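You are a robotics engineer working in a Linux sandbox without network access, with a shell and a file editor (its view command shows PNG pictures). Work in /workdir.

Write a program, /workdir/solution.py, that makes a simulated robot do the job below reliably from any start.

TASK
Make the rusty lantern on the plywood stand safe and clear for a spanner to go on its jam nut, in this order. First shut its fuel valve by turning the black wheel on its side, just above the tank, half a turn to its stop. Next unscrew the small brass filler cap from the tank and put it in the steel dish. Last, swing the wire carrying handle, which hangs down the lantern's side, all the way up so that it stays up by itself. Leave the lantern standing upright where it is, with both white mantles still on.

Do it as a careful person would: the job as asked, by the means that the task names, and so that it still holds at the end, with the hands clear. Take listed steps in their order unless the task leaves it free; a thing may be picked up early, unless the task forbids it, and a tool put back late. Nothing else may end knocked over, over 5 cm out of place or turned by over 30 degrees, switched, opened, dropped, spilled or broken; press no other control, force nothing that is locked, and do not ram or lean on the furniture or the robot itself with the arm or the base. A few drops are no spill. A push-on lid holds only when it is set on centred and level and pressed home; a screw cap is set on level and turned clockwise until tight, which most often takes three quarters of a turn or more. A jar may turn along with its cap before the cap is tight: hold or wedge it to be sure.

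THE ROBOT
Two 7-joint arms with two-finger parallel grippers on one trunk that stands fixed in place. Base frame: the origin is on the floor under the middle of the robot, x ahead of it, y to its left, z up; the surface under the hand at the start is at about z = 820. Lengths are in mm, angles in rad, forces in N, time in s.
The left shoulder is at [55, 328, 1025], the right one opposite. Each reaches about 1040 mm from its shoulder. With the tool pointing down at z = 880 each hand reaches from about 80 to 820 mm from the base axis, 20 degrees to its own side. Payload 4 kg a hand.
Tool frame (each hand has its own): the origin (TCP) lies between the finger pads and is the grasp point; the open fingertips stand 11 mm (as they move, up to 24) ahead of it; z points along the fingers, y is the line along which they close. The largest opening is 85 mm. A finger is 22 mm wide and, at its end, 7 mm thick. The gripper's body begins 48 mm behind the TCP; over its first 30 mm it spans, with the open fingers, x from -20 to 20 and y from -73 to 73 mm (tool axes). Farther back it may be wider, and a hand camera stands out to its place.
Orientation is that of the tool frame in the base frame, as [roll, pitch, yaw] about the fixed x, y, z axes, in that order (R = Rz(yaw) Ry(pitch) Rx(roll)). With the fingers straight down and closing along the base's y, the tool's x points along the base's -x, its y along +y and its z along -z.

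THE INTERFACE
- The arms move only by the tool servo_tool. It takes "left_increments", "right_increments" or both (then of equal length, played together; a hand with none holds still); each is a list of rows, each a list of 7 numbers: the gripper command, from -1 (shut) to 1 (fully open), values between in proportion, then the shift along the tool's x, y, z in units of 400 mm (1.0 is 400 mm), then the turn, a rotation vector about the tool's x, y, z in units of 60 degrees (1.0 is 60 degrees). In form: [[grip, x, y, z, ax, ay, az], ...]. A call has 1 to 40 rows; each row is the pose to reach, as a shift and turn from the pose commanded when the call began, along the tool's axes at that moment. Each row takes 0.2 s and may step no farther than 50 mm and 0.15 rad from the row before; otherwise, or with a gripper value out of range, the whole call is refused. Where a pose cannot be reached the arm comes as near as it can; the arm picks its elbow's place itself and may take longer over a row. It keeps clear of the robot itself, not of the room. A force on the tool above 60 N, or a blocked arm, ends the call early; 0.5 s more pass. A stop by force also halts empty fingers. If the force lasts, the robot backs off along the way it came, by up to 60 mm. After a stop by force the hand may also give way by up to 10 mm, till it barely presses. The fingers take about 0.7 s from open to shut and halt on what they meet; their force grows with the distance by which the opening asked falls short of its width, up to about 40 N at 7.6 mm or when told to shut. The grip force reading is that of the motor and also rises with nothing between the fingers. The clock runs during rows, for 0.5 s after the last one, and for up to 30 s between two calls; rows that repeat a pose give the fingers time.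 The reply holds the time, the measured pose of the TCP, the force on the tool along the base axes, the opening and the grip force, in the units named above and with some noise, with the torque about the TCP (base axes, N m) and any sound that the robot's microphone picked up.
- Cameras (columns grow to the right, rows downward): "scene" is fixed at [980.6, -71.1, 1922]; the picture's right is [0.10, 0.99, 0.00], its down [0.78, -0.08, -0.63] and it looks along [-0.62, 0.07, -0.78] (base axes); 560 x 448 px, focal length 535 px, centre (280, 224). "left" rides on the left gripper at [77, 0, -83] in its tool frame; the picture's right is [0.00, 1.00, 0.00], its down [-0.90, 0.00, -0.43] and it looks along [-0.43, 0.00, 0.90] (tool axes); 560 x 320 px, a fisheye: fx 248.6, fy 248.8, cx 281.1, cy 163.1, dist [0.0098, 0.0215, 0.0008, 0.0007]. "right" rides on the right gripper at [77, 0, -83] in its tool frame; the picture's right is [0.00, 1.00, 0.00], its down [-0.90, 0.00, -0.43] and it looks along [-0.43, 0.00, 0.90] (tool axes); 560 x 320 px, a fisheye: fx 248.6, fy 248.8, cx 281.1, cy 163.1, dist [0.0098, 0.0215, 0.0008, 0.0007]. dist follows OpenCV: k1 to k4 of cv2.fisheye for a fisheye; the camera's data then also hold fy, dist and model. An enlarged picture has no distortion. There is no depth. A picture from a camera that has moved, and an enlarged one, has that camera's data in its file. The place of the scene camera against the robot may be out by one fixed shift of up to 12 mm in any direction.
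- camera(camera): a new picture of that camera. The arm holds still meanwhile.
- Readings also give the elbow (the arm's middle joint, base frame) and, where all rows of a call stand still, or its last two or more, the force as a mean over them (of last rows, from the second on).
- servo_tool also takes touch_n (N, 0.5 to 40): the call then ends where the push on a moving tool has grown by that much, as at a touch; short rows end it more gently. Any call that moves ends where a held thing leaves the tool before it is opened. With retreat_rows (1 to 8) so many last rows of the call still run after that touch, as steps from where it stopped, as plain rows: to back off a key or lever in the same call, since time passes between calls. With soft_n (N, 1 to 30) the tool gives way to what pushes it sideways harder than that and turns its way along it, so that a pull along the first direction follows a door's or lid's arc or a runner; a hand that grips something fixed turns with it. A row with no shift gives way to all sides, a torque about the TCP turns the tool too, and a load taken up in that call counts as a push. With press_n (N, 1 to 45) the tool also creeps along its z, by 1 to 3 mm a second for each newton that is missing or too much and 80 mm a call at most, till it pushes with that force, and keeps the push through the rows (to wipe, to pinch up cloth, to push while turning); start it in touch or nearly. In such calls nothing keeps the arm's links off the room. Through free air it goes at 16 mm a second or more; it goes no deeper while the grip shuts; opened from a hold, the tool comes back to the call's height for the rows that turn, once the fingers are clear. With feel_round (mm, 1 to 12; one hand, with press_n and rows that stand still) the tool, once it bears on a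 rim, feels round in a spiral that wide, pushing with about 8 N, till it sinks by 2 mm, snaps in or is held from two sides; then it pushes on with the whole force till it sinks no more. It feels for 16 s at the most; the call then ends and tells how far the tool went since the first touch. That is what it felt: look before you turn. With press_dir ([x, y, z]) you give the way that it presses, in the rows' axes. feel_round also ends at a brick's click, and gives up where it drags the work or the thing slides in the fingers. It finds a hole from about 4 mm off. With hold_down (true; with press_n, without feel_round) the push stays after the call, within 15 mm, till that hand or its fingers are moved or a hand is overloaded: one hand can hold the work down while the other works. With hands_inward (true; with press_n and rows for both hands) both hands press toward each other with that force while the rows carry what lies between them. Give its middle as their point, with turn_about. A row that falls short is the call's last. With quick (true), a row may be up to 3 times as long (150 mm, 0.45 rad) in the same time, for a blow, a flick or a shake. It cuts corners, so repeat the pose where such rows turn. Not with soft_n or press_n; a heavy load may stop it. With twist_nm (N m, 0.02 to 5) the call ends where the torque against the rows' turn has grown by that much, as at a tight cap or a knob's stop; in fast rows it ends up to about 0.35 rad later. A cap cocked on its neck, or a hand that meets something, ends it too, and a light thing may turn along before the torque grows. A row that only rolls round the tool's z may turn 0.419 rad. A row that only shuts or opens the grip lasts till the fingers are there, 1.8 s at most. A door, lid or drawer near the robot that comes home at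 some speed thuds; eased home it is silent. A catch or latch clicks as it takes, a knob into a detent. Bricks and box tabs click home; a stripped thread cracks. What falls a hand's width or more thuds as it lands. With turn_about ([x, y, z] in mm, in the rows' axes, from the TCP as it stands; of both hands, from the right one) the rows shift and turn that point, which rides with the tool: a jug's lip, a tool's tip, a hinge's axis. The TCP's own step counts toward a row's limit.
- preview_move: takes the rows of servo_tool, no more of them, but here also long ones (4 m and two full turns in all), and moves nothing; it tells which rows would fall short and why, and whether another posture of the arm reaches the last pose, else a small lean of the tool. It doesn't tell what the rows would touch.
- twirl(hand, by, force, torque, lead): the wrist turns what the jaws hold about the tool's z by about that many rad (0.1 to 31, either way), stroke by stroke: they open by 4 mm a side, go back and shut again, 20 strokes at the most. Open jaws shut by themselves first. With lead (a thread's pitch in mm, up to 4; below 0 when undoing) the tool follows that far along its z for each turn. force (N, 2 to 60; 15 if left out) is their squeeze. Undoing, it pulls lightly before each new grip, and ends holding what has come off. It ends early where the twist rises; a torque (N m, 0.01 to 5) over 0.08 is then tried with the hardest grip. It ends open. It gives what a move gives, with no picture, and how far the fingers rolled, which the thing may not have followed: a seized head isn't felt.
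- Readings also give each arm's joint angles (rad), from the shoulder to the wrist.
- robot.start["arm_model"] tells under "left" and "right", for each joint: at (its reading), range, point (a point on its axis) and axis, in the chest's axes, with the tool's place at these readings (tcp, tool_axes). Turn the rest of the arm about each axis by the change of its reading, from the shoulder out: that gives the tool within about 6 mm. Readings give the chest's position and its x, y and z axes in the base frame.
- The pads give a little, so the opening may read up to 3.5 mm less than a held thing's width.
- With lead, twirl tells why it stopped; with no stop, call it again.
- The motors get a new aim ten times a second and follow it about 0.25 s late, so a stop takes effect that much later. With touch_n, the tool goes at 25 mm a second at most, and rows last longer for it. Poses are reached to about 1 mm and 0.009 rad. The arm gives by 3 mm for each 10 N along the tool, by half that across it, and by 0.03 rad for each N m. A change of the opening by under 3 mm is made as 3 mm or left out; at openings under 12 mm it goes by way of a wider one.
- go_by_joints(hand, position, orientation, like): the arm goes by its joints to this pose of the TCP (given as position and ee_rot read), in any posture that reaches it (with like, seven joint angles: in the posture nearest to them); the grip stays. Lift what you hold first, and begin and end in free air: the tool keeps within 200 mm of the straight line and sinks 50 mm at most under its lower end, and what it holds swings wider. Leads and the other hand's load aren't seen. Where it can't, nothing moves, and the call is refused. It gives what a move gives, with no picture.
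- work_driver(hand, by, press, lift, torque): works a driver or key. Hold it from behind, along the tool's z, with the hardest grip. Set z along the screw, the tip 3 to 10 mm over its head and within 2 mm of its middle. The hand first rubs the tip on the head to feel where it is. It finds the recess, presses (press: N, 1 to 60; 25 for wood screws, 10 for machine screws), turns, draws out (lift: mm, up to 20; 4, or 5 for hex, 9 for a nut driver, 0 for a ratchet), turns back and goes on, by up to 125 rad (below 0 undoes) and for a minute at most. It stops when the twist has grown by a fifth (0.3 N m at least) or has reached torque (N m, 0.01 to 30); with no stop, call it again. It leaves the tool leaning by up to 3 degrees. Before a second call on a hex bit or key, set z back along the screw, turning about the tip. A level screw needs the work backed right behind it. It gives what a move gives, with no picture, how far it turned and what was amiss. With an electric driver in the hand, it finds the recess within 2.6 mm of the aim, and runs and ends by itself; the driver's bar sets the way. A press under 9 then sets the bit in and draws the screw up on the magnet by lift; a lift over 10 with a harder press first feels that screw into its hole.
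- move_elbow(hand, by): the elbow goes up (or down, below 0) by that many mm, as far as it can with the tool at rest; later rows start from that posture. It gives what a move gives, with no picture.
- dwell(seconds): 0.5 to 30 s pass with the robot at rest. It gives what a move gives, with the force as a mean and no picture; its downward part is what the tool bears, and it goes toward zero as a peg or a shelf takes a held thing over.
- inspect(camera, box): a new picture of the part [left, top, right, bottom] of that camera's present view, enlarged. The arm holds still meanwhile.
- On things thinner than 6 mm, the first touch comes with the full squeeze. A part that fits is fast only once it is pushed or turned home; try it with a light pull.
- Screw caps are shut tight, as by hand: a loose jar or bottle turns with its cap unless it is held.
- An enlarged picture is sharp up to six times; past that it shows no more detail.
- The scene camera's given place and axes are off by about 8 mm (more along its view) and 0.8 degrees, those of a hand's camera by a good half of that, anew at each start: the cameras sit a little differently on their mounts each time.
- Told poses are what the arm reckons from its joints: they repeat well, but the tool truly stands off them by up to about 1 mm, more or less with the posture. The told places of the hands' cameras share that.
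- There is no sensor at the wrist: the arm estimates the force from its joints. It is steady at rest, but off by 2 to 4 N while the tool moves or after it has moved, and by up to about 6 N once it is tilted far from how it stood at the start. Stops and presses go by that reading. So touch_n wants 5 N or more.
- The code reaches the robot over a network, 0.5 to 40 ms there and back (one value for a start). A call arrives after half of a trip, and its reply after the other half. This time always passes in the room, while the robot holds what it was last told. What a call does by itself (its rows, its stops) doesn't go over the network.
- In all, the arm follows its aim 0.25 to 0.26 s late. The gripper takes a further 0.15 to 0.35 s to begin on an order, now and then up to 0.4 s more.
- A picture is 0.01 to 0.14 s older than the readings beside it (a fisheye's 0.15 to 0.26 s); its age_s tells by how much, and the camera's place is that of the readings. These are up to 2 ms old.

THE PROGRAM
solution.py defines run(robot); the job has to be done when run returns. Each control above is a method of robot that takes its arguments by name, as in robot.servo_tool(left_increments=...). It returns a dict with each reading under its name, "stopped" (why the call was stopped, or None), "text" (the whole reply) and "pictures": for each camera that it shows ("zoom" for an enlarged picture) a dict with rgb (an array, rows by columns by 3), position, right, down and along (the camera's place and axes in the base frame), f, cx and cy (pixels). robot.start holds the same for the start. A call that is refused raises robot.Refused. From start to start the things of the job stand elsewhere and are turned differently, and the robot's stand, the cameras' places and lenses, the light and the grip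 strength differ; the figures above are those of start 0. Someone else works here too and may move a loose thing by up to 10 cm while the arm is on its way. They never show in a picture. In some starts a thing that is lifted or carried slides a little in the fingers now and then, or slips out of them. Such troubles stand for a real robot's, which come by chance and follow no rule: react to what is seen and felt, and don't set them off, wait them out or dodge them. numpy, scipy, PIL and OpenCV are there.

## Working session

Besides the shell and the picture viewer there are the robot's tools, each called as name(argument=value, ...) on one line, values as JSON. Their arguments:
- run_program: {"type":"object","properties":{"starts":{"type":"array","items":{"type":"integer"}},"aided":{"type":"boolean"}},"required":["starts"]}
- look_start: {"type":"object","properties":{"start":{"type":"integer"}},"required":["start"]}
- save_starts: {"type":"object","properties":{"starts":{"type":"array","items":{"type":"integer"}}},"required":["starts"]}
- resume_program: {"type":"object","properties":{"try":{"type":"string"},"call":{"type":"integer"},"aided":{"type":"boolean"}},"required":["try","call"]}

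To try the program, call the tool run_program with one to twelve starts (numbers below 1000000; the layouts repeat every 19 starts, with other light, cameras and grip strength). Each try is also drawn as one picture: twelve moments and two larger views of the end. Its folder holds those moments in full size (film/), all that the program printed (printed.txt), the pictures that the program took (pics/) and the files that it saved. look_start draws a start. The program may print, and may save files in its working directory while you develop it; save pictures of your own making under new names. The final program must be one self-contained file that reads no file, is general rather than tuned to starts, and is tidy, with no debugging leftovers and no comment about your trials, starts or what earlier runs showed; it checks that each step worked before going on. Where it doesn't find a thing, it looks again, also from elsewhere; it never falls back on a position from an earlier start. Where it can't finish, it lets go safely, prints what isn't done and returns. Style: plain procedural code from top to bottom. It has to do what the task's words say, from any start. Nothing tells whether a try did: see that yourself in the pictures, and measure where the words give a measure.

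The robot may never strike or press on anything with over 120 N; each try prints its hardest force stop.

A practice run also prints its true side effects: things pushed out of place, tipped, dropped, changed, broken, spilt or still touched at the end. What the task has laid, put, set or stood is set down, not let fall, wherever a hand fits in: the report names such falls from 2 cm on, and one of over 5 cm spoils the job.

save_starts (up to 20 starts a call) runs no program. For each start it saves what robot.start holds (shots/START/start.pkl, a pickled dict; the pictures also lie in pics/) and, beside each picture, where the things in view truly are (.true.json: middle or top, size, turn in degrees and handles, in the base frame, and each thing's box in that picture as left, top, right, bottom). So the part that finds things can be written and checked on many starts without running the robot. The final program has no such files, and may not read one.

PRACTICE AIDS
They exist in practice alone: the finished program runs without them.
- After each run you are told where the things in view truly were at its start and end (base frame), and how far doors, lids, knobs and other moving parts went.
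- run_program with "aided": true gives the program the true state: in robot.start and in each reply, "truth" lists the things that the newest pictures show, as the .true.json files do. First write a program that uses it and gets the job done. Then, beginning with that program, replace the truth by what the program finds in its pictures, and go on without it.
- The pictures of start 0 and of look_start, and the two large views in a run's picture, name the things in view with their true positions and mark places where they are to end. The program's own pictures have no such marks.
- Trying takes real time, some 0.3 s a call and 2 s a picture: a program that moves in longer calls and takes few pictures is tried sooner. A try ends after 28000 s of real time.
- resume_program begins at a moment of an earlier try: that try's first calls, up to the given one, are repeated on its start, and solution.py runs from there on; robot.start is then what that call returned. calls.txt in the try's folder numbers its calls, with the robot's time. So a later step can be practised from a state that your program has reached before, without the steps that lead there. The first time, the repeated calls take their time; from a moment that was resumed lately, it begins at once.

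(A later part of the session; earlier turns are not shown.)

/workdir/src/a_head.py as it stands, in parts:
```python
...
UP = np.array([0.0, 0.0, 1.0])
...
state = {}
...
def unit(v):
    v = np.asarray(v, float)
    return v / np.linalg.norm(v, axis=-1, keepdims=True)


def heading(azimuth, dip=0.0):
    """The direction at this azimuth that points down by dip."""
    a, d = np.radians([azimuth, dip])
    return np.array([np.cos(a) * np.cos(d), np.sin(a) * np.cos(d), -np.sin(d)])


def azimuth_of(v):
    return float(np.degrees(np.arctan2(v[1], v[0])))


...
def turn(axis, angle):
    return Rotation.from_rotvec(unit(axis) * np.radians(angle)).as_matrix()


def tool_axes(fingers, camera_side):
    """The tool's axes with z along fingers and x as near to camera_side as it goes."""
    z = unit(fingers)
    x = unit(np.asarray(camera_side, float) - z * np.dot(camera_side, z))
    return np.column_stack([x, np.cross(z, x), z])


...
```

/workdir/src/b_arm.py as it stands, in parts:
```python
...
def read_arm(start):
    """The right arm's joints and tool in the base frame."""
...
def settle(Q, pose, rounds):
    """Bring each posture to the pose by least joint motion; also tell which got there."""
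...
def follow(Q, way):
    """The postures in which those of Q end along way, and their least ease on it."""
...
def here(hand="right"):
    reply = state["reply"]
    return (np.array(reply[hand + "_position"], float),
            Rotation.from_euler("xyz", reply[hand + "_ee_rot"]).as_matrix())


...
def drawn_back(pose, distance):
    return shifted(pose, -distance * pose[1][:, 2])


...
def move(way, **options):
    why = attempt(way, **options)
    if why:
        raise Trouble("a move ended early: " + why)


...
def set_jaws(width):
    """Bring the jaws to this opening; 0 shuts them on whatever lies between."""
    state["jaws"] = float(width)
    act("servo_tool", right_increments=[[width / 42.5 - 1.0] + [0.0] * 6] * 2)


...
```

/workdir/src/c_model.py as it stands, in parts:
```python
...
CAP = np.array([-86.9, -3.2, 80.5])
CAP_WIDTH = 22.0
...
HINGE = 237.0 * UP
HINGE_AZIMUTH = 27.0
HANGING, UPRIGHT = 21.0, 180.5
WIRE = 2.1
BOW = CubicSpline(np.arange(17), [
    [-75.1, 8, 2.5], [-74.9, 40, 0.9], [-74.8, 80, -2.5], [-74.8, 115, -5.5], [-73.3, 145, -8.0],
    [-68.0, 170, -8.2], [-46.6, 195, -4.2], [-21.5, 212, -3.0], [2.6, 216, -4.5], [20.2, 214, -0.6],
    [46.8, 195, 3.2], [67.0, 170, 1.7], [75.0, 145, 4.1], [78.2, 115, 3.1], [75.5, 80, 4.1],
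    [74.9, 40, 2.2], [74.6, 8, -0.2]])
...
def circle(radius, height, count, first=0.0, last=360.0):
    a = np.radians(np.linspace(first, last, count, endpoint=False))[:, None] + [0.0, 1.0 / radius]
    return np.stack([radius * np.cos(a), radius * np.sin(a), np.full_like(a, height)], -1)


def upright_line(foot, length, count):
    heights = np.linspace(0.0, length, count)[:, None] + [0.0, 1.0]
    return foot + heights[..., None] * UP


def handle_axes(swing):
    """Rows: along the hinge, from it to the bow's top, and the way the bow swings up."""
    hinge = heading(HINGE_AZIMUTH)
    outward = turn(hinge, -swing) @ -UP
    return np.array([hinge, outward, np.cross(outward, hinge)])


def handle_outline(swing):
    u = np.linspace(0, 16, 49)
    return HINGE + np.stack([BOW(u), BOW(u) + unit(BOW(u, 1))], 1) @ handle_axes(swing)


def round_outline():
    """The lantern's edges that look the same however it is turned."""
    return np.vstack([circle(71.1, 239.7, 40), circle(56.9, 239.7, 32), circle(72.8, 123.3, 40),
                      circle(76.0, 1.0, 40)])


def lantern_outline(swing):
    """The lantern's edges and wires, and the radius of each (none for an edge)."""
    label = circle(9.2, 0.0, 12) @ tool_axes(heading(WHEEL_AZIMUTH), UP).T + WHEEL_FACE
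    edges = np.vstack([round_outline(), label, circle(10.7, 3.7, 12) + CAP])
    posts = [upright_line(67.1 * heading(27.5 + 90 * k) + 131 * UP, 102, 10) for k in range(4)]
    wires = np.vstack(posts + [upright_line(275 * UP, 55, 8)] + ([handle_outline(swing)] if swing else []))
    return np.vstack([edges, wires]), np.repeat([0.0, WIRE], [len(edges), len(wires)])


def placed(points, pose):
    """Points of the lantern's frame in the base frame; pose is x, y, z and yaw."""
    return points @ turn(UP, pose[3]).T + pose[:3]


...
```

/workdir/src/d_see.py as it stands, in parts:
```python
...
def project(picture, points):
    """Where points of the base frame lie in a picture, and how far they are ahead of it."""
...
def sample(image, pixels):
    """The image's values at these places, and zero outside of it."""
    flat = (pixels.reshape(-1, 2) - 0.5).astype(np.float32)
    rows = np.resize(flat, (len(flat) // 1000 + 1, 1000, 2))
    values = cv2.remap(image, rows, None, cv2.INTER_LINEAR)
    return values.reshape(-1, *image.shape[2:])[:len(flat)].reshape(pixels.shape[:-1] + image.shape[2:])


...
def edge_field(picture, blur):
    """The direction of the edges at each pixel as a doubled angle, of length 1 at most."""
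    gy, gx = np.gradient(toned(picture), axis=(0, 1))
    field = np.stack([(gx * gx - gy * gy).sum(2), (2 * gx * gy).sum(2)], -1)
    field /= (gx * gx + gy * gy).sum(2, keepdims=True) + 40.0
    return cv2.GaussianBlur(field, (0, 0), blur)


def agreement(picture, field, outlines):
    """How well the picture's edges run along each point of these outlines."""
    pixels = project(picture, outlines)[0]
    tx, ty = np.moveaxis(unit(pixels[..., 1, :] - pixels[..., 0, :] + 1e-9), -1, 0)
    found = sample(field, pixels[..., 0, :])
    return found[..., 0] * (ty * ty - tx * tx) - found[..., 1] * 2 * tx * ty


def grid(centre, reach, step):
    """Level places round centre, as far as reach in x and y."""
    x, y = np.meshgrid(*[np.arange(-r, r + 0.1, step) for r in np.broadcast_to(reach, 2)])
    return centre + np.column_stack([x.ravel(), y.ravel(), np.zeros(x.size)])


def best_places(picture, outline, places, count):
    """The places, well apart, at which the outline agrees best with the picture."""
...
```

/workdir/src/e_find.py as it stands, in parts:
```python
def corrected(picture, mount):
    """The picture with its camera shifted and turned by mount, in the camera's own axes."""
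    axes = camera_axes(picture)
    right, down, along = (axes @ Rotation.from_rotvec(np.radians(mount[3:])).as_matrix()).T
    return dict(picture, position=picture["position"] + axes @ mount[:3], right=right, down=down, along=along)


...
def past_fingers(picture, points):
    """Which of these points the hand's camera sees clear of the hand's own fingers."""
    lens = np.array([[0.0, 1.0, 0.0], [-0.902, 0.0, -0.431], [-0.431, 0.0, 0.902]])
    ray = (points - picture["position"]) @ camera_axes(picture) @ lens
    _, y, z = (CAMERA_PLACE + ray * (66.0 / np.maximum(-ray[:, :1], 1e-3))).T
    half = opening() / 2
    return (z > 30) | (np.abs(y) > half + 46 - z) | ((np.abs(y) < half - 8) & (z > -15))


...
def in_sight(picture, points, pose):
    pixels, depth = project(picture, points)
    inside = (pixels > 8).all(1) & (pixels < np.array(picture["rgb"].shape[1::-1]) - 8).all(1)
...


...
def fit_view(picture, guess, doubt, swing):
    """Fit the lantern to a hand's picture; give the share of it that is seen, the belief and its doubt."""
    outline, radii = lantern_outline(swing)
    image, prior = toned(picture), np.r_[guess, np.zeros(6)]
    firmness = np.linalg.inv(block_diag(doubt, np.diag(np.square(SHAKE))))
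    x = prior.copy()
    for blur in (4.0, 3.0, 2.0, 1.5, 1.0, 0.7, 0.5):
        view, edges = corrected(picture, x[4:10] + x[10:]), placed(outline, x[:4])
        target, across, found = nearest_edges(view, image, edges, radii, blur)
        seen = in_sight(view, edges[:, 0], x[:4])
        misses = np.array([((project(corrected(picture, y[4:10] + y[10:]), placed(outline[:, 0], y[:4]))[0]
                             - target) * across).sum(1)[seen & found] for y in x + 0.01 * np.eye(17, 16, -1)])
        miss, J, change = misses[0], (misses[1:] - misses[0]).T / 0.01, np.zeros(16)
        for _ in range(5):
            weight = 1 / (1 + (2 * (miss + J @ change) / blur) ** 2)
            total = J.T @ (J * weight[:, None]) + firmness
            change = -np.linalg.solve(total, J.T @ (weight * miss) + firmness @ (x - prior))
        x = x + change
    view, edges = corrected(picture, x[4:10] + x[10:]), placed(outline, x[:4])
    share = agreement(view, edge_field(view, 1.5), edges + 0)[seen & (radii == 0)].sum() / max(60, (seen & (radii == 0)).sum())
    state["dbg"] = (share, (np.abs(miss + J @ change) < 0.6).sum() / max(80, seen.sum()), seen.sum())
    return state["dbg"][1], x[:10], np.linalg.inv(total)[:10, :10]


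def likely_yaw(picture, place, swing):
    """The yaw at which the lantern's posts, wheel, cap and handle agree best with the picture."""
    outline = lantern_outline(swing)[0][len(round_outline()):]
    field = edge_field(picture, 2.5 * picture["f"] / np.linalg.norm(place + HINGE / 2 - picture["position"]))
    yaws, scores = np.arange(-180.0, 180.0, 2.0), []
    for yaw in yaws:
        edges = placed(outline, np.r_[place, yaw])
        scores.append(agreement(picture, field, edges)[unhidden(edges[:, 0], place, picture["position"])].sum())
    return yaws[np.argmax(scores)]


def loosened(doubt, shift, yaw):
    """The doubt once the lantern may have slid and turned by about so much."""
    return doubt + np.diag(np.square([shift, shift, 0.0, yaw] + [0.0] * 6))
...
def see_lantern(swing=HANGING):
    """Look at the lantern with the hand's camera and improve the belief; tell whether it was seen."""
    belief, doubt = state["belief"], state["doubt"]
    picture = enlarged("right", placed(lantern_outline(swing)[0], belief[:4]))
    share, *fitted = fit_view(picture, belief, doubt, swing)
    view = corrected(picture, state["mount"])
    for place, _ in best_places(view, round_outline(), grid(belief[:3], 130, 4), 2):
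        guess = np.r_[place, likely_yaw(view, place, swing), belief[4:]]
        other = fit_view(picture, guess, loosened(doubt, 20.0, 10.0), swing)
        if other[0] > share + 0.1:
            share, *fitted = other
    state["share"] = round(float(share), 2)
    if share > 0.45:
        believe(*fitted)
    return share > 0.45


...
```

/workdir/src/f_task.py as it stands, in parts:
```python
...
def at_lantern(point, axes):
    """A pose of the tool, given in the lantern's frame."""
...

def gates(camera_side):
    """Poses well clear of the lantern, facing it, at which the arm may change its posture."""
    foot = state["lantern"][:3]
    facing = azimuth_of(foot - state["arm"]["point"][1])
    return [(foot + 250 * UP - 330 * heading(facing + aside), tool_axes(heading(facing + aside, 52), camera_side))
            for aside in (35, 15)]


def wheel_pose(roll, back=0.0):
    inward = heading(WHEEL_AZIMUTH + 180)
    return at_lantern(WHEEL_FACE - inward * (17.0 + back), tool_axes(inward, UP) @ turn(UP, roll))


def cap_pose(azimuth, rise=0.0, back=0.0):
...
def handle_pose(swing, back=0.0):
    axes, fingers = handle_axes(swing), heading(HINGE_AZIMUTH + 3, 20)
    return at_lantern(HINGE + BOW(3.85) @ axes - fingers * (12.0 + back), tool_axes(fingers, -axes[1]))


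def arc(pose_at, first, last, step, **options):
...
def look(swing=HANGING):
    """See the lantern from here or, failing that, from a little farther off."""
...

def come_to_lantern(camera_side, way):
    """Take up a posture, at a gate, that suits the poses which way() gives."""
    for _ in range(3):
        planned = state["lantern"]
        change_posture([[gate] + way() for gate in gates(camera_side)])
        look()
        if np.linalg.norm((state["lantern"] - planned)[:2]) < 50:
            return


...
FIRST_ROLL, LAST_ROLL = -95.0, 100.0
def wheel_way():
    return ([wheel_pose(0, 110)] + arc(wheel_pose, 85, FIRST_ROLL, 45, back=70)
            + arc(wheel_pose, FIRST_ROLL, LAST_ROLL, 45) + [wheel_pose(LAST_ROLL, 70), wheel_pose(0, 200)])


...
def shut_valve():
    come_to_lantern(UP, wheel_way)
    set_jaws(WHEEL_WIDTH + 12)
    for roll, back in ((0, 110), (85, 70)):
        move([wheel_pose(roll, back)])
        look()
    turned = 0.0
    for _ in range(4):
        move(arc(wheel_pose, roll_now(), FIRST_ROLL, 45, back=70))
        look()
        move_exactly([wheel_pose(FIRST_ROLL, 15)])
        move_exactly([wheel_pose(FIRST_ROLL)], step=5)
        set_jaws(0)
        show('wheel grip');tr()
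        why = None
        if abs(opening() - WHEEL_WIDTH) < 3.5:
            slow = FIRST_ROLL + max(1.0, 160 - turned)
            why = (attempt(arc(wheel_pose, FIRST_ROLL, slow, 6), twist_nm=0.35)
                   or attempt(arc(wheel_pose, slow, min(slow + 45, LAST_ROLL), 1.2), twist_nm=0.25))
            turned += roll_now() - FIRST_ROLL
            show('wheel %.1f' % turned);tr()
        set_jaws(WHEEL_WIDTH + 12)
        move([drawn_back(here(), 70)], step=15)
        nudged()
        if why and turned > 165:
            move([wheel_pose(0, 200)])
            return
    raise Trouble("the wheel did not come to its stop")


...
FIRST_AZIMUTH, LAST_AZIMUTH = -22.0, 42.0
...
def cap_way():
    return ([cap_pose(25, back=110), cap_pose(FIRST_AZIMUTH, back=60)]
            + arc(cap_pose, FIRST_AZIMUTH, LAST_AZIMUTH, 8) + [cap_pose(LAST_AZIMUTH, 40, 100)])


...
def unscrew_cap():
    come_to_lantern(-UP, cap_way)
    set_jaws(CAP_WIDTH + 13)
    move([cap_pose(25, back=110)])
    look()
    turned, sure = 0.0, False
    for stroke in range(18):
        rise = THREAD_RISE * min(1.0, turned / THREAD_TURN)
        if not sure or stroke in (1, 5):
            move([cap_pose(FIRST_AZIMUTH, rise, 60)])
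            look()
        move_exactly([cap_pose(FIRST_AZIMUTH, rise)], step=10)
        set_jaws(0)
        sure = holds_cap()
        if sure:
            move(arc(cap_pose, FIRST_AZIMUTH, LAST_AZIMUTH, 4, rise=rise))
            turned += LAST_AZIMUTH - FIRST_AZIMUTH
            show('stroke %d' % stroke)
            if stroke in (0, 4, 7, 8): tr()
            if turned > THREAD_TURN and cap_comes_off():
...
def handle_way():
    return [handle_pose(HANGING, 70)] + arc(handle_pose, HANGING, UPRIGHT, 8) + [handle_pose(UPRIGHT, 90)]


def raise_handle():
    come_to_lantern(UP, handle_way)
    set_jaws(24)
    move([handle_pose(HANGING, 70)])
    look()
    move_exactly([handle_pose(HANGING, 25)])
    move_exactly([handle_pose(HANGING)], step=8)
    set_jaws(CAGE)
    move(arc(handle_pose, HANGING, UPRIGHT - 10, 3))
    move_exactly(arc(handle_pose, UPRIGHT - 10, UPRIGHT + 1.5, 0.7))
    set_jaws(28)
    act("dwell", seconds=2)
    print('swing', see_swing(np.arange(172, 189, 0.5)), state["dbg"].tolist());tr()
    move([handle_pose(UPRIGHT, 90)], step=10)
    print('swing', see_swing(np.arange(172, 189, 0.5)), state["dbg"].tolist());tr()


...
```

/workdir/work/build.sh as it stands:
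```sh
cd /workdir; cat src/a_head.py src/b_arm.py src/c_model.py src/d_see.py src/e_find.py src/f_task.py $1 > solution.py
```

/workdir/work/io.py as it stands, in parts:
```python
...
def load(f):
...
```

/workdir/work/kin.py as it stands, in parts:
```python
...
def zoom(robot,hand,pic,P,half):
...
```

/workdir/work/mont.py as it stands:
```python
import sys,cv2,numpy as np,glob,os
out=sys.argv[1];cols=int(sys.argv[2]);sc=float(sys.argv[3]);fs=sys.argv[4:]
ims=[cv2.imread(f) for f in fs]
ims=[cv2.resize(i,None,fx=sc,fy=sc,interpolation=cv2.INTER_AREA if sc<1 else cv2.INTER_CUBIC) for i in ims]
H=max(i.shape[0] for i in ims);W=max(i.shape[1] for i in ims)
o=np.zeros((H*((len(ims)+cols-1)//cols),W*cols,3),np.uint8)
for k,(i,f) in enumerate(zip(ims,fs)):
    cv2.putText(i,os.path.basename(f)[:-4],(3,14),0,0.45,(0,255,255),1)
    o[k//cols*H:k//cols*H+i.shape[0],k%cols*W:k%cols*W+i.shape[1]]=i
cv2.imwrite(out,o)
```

```bash
cd /workdir; cut -c1-230 runs/016_start0/printed.txt | head -16; ls runs/016_start0/pics/*zoom.png | xargs -n1 basename | tr '\n' ' '; python3 work/mont.py work/m.png 5 0.6 runs/016_start0/pics/*zoom.png
```

```text
[608. 150. 885.   0.] [ 305. -295.  820.] [(array([ 305., -295.,  820.]), np.float64(0.59), np.float64(0.55)), (array([ 330., -300.,  820.]), np.float64(0.4), np.float64(0.29)), (array([ 320., -275.,  820.]), np.float64(0.36), np.
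   see True 0.76 [601.4 142.5 888.4  -0.2] mount [0.  0.1 0.5] [0.14, -0.2, 0.05] sd [4.8 4.4 3.9 0.5]
   see True 0.78 [600.6 148.1 887.4   0.1] mount [-0.2 -3.3  2.4] [0.36, -0.22, -0.28] sd [4.  1.1 1.8 0.3]
   see True 0.69 [598.2 148.  885.   -0. ] mount [-2.9 -1.2  3.5] [0.37, -0.18, -0.29] sd [0.6 1.  0.5 0.2]
   see True 0.66 [598.4 148.2 884.8   0. ] mount [-2.5 -1.3  3.5] [0.35, -0.18, -0.3] sd [0.3 0.9 0.3 0.1]
wheel grip  t 49.2 stop None F [1.4, -0.8, 2.5] T [-0.21, 0.07, 0.45] op 26.0 gf 40.1 q [-0.29, 1.25, -0.83, 1.4, 2.1, -0.97, 0.85]
      cap ([513.0, 147.0, 968.0], -90.0, 0) | wheel ([604.0, 74.0, 989.0], 180.0, None) | bail ([620.0, 108.0, 1003.0], -0.0, None) | lantern ([590.0, 150.0, 1052.0], -90.0, 0)
wheel 179.7  t 59.9 stop stopped in row 20 (right hand): the torque grew by the amount asked; the commanded pose is now the measured one F [3.3, 0.6, 3.3] T [-0.2, -0.01, 0.66] op 26.0 gf 39.9 q [-0.13, 1.12, -0.48, 1.4, 1.81, -1.
      cap ([512.0, 147.0, 968.0], -91.0, 0) | wheel ([602.0, 73.0, 989.0], 0.3, None) | bail ([618.0, 107.0, 1003.0], -0.0, None) | lantern ([589.0, 149.0, 1052.0], -91.0, 0)
   see True 0.76 [597.3 146.1 884.8  -0.4] mount [-2.6 -1.4  3.7] [0.36, -0.18, -0.29] sd [1.  1.1 0.3 0.3]
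   see True 0.66 [598.  148.1 884.7  -0.5] mount [-2.7 -1.5  3.8] [0.34, -0.19, -0.29] sd [0.7 0.6 0.3 0.2]
   see False 0.42 [598.  148.1 884.7  -0.5] mount [-2.7 -1.5  3.8] [0.34, -0.19, -0.29] sd [0.7 0.6 0.3 0.2]
   see True 0.6 [598.3 148.1 884.8  -0.5] mount [-2.7 -1.7  4. ] [0.33, -0.21, -0.3] sd [0.5 0.5 0.3 0.2]
stroke 0  t 104.2 stop None F [1.4, 2.1, 0.8] T [-0.35, 0.21, 0.0] op 22.1 gf 39.7 q [0.35, 0.6, -0.76, 1.79, -1.61, -0.48, -1.43]
      cap ([512.0, 146.0, 969.0], -28.0, 0) | wheel ([604.0, 73.0, 989.0], 0.3, None) | bail ([619.0, 108.0, 1003.0], -0.0, None) | lantern ([589.0, 149.0, 1052.0], -90.0, 0)
   see False 0.41 [598.3 148.1 884.8  -0.5] mount [-2.7 -1.7  4. ] [0.33, -0.21, -0.3] sd [10.  10.   0.3  5. ]
006_zoom.png 013_zoom.png 019_zoom.png 024_zoom.png 029_zoom.png 048_zoom.png 054_zoom.png 059_zoom.png 063_zoom.png 077_zoom.png 081_zoom.png 117_zoom.png 
```

View /workdir/work/m.png

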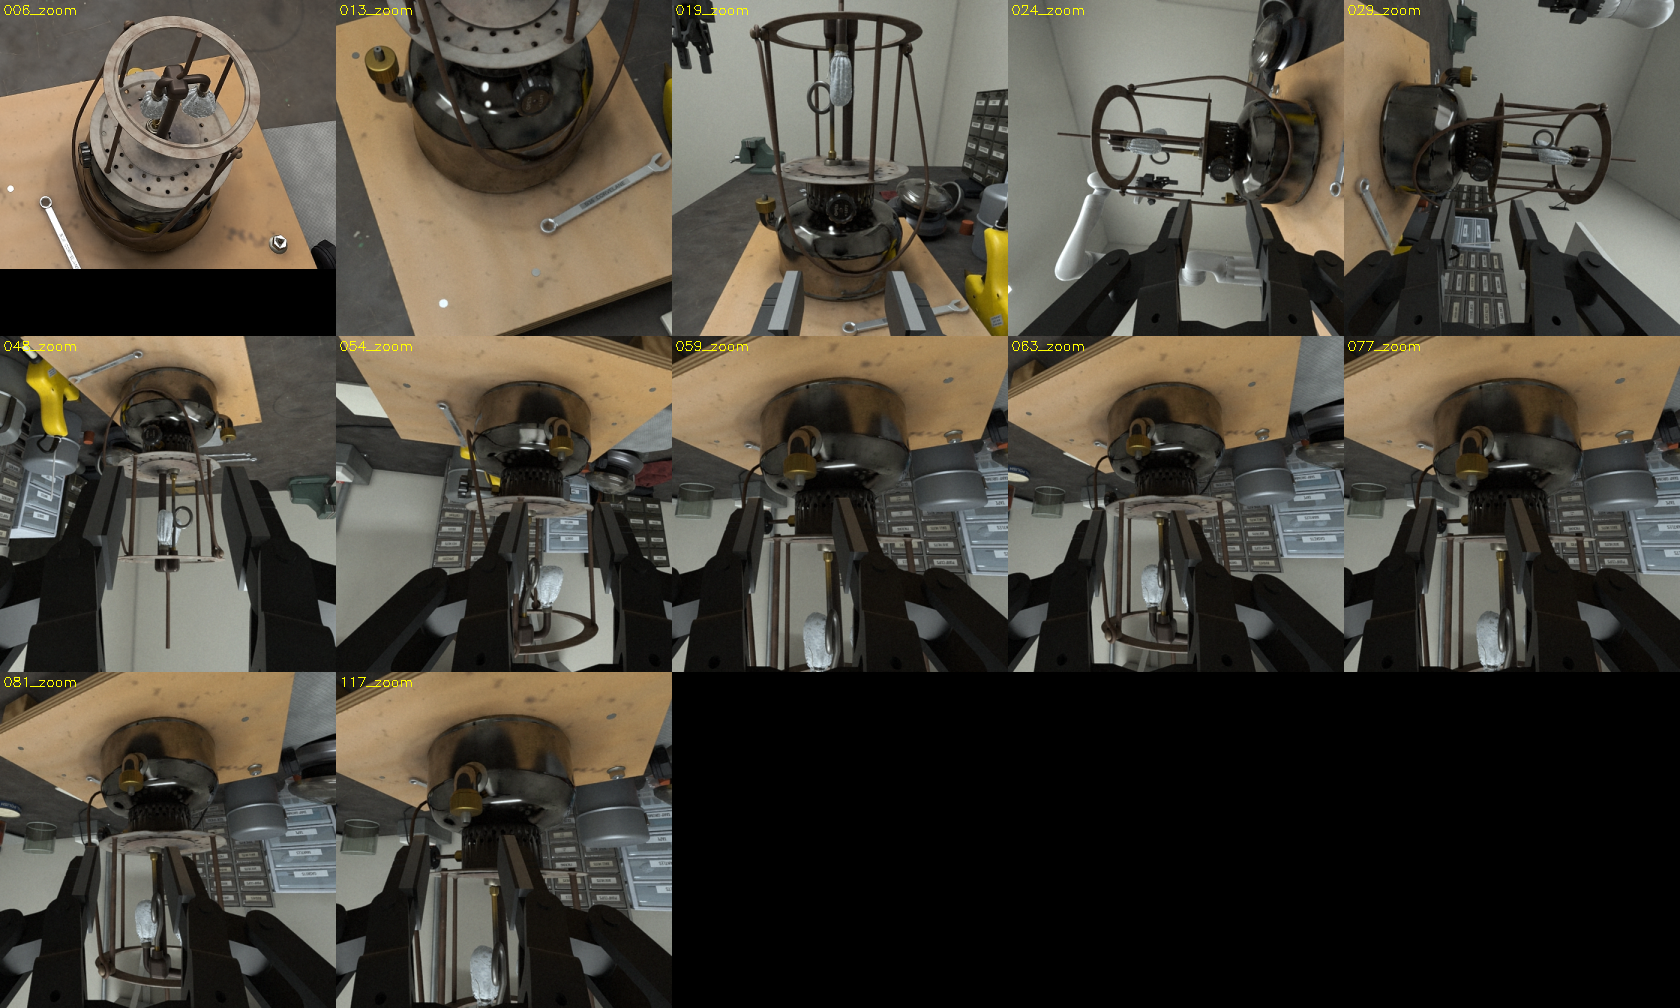

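```bash
cd /workdir; python3 - <<'EOF'
s=open('src/d_see.py').read()
a=s.index('def agreement');b=s.index('def grid')
s=s[:a]+'''def agreement(picture, field, outlines, radii=0.0):
    """How well the picture's edges run along each point of these outlines, at radii beside it."""
    pixels, depth = project(picture, outlines)
    tx, ty = np.moveaxis(unit(pixels[..., 1, :] - pixels[..., 0, :] + 1e-9), -1, 0)
    beside = np.stack([-ty, tx], -1) * (radii * picture["f"] / np.maximum(depth[..., 0], 1.0))[..., None]
    found = sum(sample(field, pixels[..., 0, :] + side * beside) for side in (-1, 1)) / 2
    return found[..., 0] * (ty * ty - tx * tx) - found[..., 1] * 2 * tx * ty


'''+s[b:]
open('src/d_see.py','w').write(s)
s=open('src/e_find.py').read()
a=s.index('    share = agreement(view, edge_field');b=s.index('def likely_yaw')
s=s[:a]+'''    merit = agreement(view, edge_field(view, 1.0), edges, radii)[seen].sum() / max(100, seen.sum())
    state["dbg"] = (round(float(merit), 2), int(seen.sum()))
    return merit, x[:10], np.linalg.inv(total)[:10, :10]


'''+s[b:]
open('src/e_find.py','w').write(s)
s=open('src/c_model.py').read()
s=s.replace('''    wires = np.vstack(posts + [upright_line(275 * UP, 55, 8)] + ([handle_outline(swing)] if swing else []))
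    return np.vstack([edges, wires]), np.repeat([0.0, WIRE], [len(edges), len(wires)])''','''    wires = np.vstack(posts + [upright_line(275 * UP, 55, 8), handle_outline(swing)])
    cap = upright_line(CAP - 5 * UP, 7, 8)
    return np.vstack([edges, wires, cap]), np.repeat([0.0, WIRE, CAP_WIDTH / 2], [len(edges), len(wires), len(cap)])''')
open('src/c_model.py','w').write(s)
EOF
cat > work/t10.py <<'EOF'
for f in ('a_head','b_arm','c_model','d_see','e_find','f_task'): exec(open(f'src/{f}.py').read())
exec(open('work/io.py').read())
import glob
np.set_printoptions(precision=1,suppress=True,linewidth=200)
fs=sorted(glob.glob('runs/016_start0/pics/*zoom.png'))[1:]
ops=[85,38,38,38,85,35,35,35,35,35,35]
mount=np.array([-2.7,-1.7,4,.33,-.21,-.3]);B=np.r_[599,148.5,884.8,0,mount];D=np.diag(np.square([5,5,.3,3,.3,.3,.3,.03,.03,.03]))
for f,op in zip(fs,ops):
    p=load(f[:-4]);state['reply']={'right_opening':op}
    m,x,_=fit_view(p,B,D,HANGING);print(f[-12:-4],state['dbg'],x[:4],end=' | ')
    view=corrected(p,mount)
    for place,sc in best_places(view,round_outline(),grid(B[:3],130,4),4):
        m,x,_=fit_view(p,np.r_[place,likely_yaw(view,place,HANGING),mount],loosened(D,20,10),HANGING);print(state['dbg'],x[[0,1,3]],end=' ')
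    print()
    m,x,_=fit_view(p,B,D,HANGING);v=corrected(p,x[4:]);P=placed(lantern_outline(HANGING)[0][:,0],x[:4]);im=p['rgb'][:,:,::-1].copy()
    for u,w in project(v,P[in_sight(v,P,x[:4])])[0]: cv2.circle(im,(int(u*4-2),int(w*4-2)),7,(0,255,0),-1,cv2.LINE_AA,2)
    cv2.imwrite('work/ov'+f[-12:-9]+'.png',im)
EOF
rm work/ov*.png; python3 work/t10.py; python3 work/mont.py work/m.png 3 1 work/ov019.png work/ov024.png work/ov048.png work/ov054.png work/ov063.png work/ov117.png
```

```text
013_zoom (0.57, 100) [598.3 148.  884.8  -0.1] | (0.57, 100) [598.3 148.   -0. ] (0.12, 68) [604.7 179.9  54.3] (0.12, 31) [623.9 274.3 -30.5] (0.06, 163) [585.6  24.1   8.9] 
019_zoom (0.57, 232) [597.9 148.9 884.8   0.1] | (0.57, 232) [597.9 148.9   0.1] (0.18, 232) [614.5 141.7 -46.7] (0.19, 130) [ 582.8   24.8 -176. ] (0.17, 232) [574.7 145.1  30.6] 
024_zoom (0.6, 240) [598.2 148.5 884.8  -1.1] | (0.6, 240) [598.2 148.6  -1.2] (0.2, 240) [ 619.1  146.8 -162.2] (0.19, 223) [580.8 133.  149.5] (0.27, 236) [ 592.1  167.5 -108.1] 
029_zoom (0.57, 241) [598.5 149.2 884.7   0.1] | (0.57, 241) [598.5 149.3   0.1] (0.15, 99) [645.1  31.5 176.7] (0.11, 179) [ 654.7  128.7 -149. ] (0.1, 256) [574.5 146.7 -58.3] 
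048_zoom (0.5, 161) [597.9 146.9 884.8  -0.5] | (0.5, 161) [597.8 146.5  -0.5] (0.2, 130) [581.7 168.4 127.1] (0.16, 160) [601.9 180.8  -1.7] (0.25, 130) [620.6 138.9 154.3] 
054_zoom (0.41, 80) [598.5 148.8 884.8  -0.3] | (0.2, 57) [598.3 149.2  80.1] (0.09, 91) [617.9 123.2  29.5] (0.1, 88) [610.3 167.8 -11.7] (0.06, 75) [564.1 216.9 104.3] 
059_zoom (0.26, 54) [598.5 148.8 884.8  -0.8] | (0.13, 70) [613.2 165.7  27.9] (0.16, 41) [598.5 148.5  64.7] (0.14, 80) [580.9 193.9 -58.6] (0.13, 74) [595.  159.5 -33.7] 
063_zoom (0.44, 83) [598.9 148.  884.9  -1.2] | (0.44, 83) [598.7 147.9  -1.4] (0.11, 84) [619.9 163.7  46.5] (0.07, 78) [636.8 228.5  38. ] (0.05, 81) [606.2 189.4  83.4] 
077_zoom (0.25, 55) [598.7 149.1 884.9  -0.1] | (0.13, 92) [609.2 169.8 -42.1] (0.11, 68) [579.7 196.8 -62.9] (0.17, 42) [599.2 149.1  63.5] (0.09, 52) [548.9  77.9 133.7] 
081_zoom (0.46, 83) [598.8 148.1 884.9  -0.5] | (0.46, 83) [598.9 148.2  -0.6] (0.1, 107) [613.6 165.4 -40.6] (0.1, 79) [632.5 227.2  36.8] (0.04, 65) [ 622.   275.5 -124.8] 
117_zoom (0.23, 56) [601.  149.9 884.9  -0.2] | (0.23, 55) [601.  150.   -0.2] (0.09, 56) [608.7 174.9  47.8] (0.17, 89) [590.1 190.4 -59.1] (0.06, 51) [545.2  78.  144.3] 
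```

View /workdir/work/m.png

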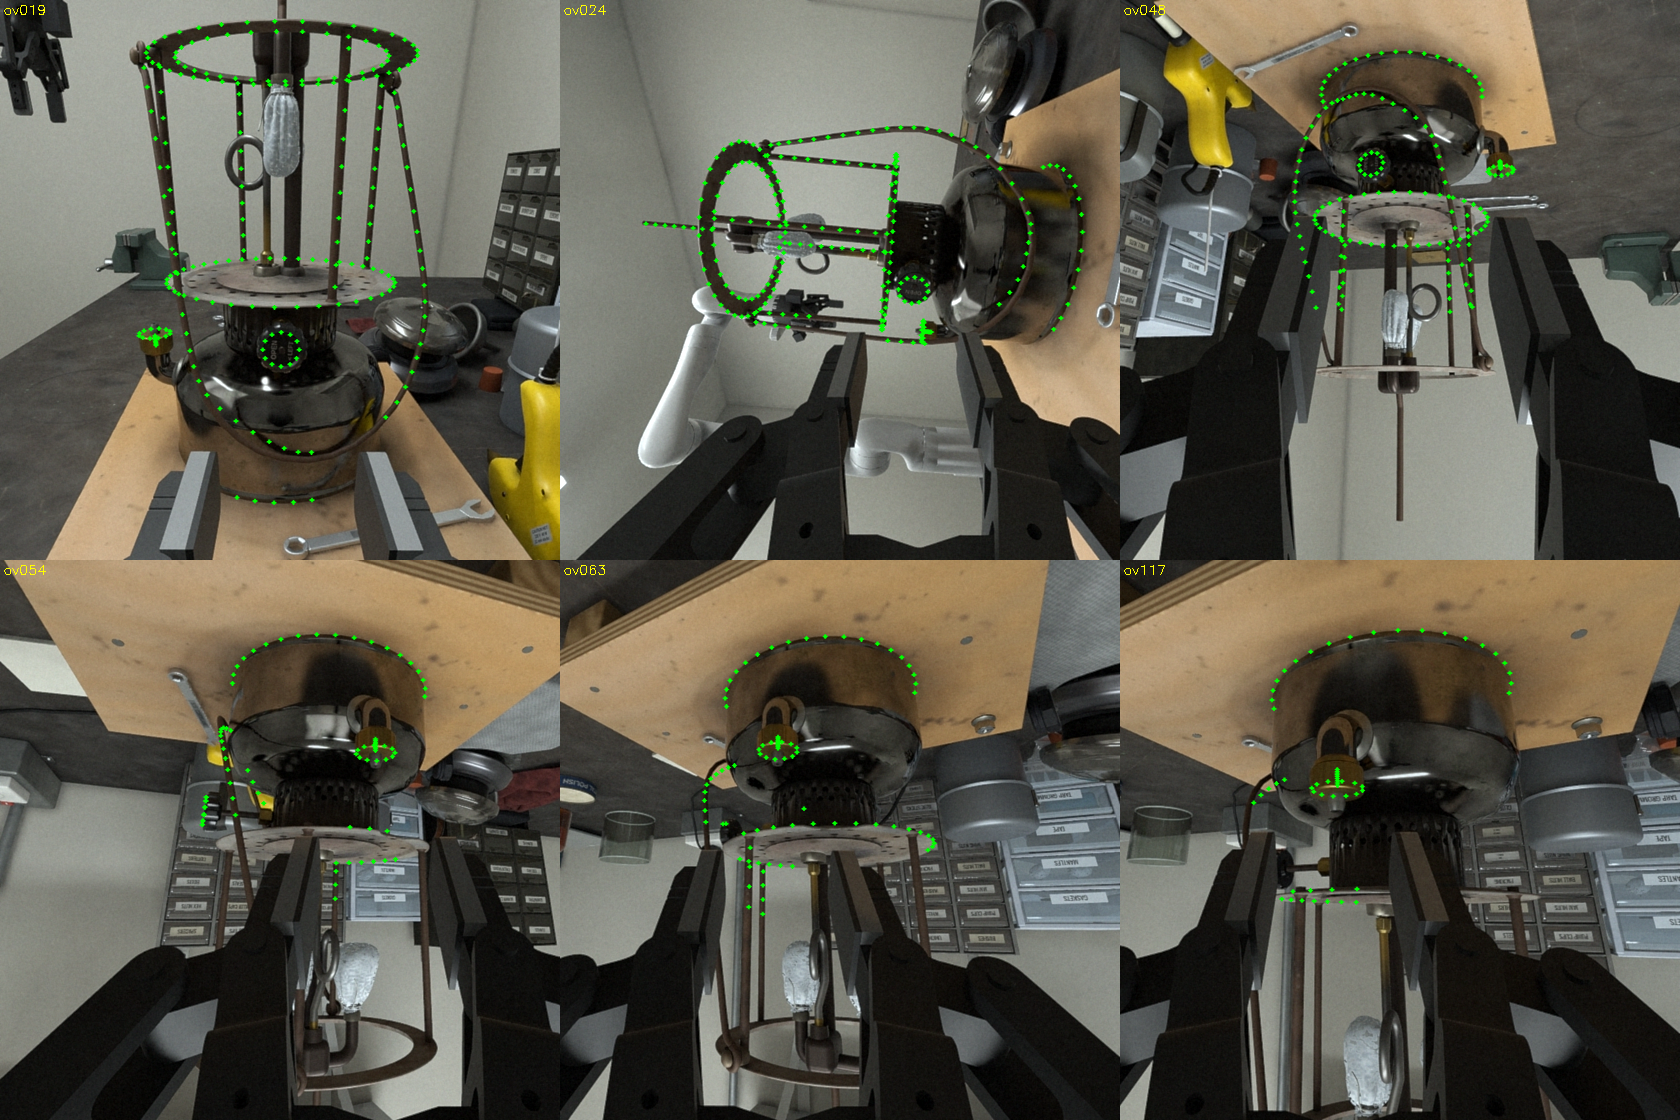

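```bash
cd /workdir; python3 - <<'EOF'
s=open('src/e_find.py').read()
s=s.replace("((np.abs(y) < half - 8) & (z > -15))","((np.abs(y) < 0.7 * half) & (z > -45))")
s=s.replace("share, *fitted","merit, *fitted").replace("other[0] > share + 0.1","other[0] > merit + 0.08").replace("round(float(share), 2)","round(float(merit), 2)").replace("share > 0.45","merit > 0.33")
s=s.replace("give the share of it that is seen, the belief","give the fit's merit, the belief")
open('src/e_find.py','w').write(s)
s=open('src/f_task.py').read()
a=s.index('def gates');b=s.index('def wheel_pose')
s=s[:a]+'''def gates(roll):
    """Poses well clear of the lantern, facing it, at which the arm may change its posture."""
    foot = state["lantern"][:3]
    facing = azimuth_of(foot - state["arm"]["point"][1])
    return [(foot + 250 * UP - 330 * heading(facing + aside),
             tool_axes(heading(facing + aside, 42), UP) @ turn(UP, roll)) for aside in (35, 15)]


'''+s[b:]
s=s.replace("def come_to_lantern(camera_side, way)","def come_to_lantern(roll, way)").replace("gates(camera_side)","gates(roll)")
s=s.replace("come_to_lantern(UP, wheel_way)","come_to_lantern(85, wheel_way)").replace("come_to_lantern(-UP, cap_way)","come_to_lantern(180, cap_way)").replace("come_to_lantern(UP, handle_way)","come_to_lantern(-85, handle_way)")
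s=s.replace("return ([wheel_pose(0, 110)] + arc(wheel_pose, 85, FIRST_ROLL, 45, back=70)","return (arc(wheel_pose, 85, FIRST_ROLL, 45, back=70)")
s=s.replace("((0, 110), (85, 70))","((85, 70), (0, 110))")
s=s.replace("return ([cap_pose(25, back=110), cap_pose(FIRST_AZIMUTH, back=60)]","return ([cap_pose(25, back=110), cap_pose(FIRST_AZIMUTH, back=100)]")
s=s.replace('''    come_to_lantern(180, cap_way)
    set_jaws(CAP_WIDTH + 13)
''','''    set_jaws(85)
    come_to_lantern(180, cap_way)
''')
s=s.replace('''        if not sure or stroke in (1, 5):
            move([cap_pose(FIRST_AZIMUTH, rise, 60)])
            look()
''','''        if not sure or stroke == 1:
            move([cap_pose(FIRST_AZIMUTH, rise, 100)])
            set_jaws(85)
            look()
            set_jaws(CAP_WIDTH + 13)
            move([cap_pose(FIRST_AZIMUTH, rise, 30)])
''')
open('src/f_task.py','w').write(s)
EOF
sh work/build.sh work/dev.py; cat > work/t9.py <<'EOF'
for f in ('a_head','b_arm','c_model','d_see','e_find','f_task'): exec(open(f'src/{f}.py').read())
import pickle,time
st=pickle.load(open('shots/0/start.pkl','rb'))
state.update(reply=st,arm=read_arm(st))
np.set_printoptions(precision=2,suppress=True,linewidth=200)
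def best(way):
    low, high = state["arm"]["range"].T
    seeds = np.random.default_rng(0).uniform(low, high, (400, 7))
    seeds[:, 1] = 0.7 * np.abs(seeds[:, 1])
    Q, there = settle(seeds, way[0], 40)
    Q = Q[there & (Q[:, 1] > 0)]
    return max(-1,follow(Q,way)[1].max()) if len(Q) else -2
print(state['arm']['range'].T)
for x,y in ((600,150),(600,200),(650,150),(700,150),(700,200),(575,125),(725,225)):
    state['lantern']=np.array([x,y,885,0.])
    print(x,y,*[np.array([best([g]+way()) for g in gates(r)]) for r,way in ((85,wheel_way),(180,cap_way),(-85,handle_way))])
EOF
python3 work/t9.py
```

```text
[[-3.05 -2.2  -3.05  0.03 -3.05 -2.04 -3.05]
 [ 3.05  2.2   3.05  2.53  3.05  2.04  3.05]]
600 150 [0.24 0.01] [0.36 0.29] [0.15 0.14]
600 200 [ 0.18 -0.02] [0.29 0.29] [0.24 0.23]
650 150 [0.18 0.01] [0.41 0.37] [0.27 0.25]
700 150 [0.16 0.04] [0.42 0.42] [0.4  0.34]
700 200 [0.14 0.02] [0.02 0.01] [0.4  0.45]
575 125 [0.26 0.11] [0.3 0.3] [0.05 0.04]
725 225 [0.1  0.03] [-1 -1] [0.41 0.47]
```

```bash
cd /workdir; cat > work/t9.py <<'EOF'
for f in ('a_head','b_arm','c_model','d_see','e_find','f_task'): exec(open(f'src/{f}.py').read())
import pickle,time
st=pickle.load(open('shots/0/start.pkl','rb'))
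state.update(reply=st,arm=read_arm(st))
np.set_printoptions(precision=2,suppress=True,linewidth=200)
def best(way):
    low, high = state["arm"]["range"].T
    seeds = np.random.default_rng(0).uniform(low, high, (300, 7))
    seeds[:, 1] = 0.7 * np.abs(seeds[:, 1])
    Q, there = settle(seeds, way[0], 40)
    Q = Q[there & (Q[:, 1] > 0)]
    return max(-1,follow(Q,way)[1].max()) if len(Q) else -2
def gate(aside,dip,roll,z=250):
    foot=state['lantern'][:3];f=azimuth_of(foot - state["arm"]["point"][1])+aside
    return foot+z*UP-330*heading(f),tool_axes(heading(f,dip),UP)@turn(UP,roll)
XY=((600,150),(600,200),(700,150),(700,200),(560,110),(725,225))
def over_xy(fn):
    o=[]
    for x,y in XY:
        state['lantern']=np.array([x,y,885,0.]);o.append(best(fn()))
    return np.array(o)
for roll in (-85,85):
  for aside,dip in ((35,42),(45,42),(45,30),(35,25)):
    print('wheel',roll,aside,dip,over_xy(lambda:[gate(aside,dip,roll)]+(arc(wheel_pose,-85,85,45,back=70) if roll<0 else [])+wheel_way()))
for az,dip in ((30,20),(15,20),(15,30),(30,30),(0,25)):
    def hp(swing,back=0.):
        axes, fingers = handle_axes(swing), heading(az,dip)
        return at_lantern(HINGE + BOW(3.85) @ axes - fingers * (12.0 + back), tool_axes(fingers, -axes[1]))
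    print('handle',az,dip,over_xy(lambda:[gate(35,42,-85),hp(HANGING,60)]+arc(hp,HANGING,UPRIGHT,8)+[hp(UPRIGHT,70)]))
for first in (-22,-15):
    print('cap',first,over_xy(lambda:[gate(35,42,180),cap_pose(30,back=110),cap_pose(5,back=100),cap_pose(first,back=30)]+arc(cap_pose,first,42,8)+[cap_pose(42,40,100)]))
EOF
python3 work/t9.py
```

```text
wheel -85 35 42 [0.51 0.51 0.3  0.29 0.45 0.15]
wheel -85 45 42 [0.57 0.6  0.3  0.29 0.54 0.15]
wheel -85 45 30 [0.59 0.6  0.31 0.29 0.62 0.15]
wheel -85 35 25 [0.58 0.59 0.31 0.29 0.62 0.15]
wheel 85 35 42 [0.24 0.18 0.16 0.14 0.29 0.1 ]
wheel 85 45 42 [0.27 0.24 0.16 0.1  0.34 0.03]
wheel 85 45 30 [0.39 0.34 0.27 0.23 0.44 0.14]
wheel 85 35 25 [0.48 0.46 0.31 0.29 0.46 0.15]
handle 30 20 [0.17 0.26 0.42 0.4  0.01 0.41]
handle 15 20 [ 0.11  0.05  0.28  0.23 -0.05  0.34]
handle 15 30 [0.28 0.36 0.51 0.48 0.14 0.57]
handle 30 30 [0.31 0.39 0.56 0.63 0.16 0.65]
handle 0 25 [0.11 0.1  0.21 0.14 0.06 0.24]
cap -22 [ 0.44  0.41  0.5   0.32  0.36 -1.  ]
cap -15 [0.49 0.5  0.56 0.56 0.36 0.26]
```

```bash
cd /workdir; python3 - <<'EOF'
s=open('src/f_task.py').read()
s=s.replace("heading(facing + aside, 42)","heading(facing + aside, 38)").replace("for aside in (35, 15)]","for aside in (40, 25)]")
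s=s.replace("come_to_lantern(85, wheel_way)","come_to_lantern(-85, wheel_way)")
s=s.replace("return (arc(wheel_pose, 85, FIRST_ROLL, 45, back=70)","return ([wheel_pose(0, 110)] + arc(wheel_pose, 85, FIRST_ROLL, 45, back=70)")
s=s.replace("((85, 70), (0, 110))","((0, 110), (85, 70))")
s=s.replace("heading(HINGE_AZIMUTH + 3, 20)","heading(HINGE_AZIMUTH + 3, 28)")
s=s.replace("return ([cap_pose(25, back=110), cap_pose(FIRST_AZIMUTH, back=100)]","return ([cap_pose(35, back=110), cap_pose(5, back=100), cap_pose(FIRST_AZIMUTH, back=30)]")
s=s.replace("move([cap_pose(25, back=110)])","move([cap_pose(35, back=110)])").replace("move([cap_pose(FIRST_AZIMUTH, rise, 100)])","move([drawn_back(here(), 30), cap_pose(5, rise, 100)])")
s=s.replace("[handle_pose(UPRIGHT, 90)]\n","[handle_pose(UPRIGHT, 80)]\n").replace("handle_pose(UPRIGHT, 90)","handle_pose(UPRIGHT, 80)")
open('src/f_task.py','w').write(s)
EOF
sh work/build.sh work/dev.py
```

```text
(no output)
```

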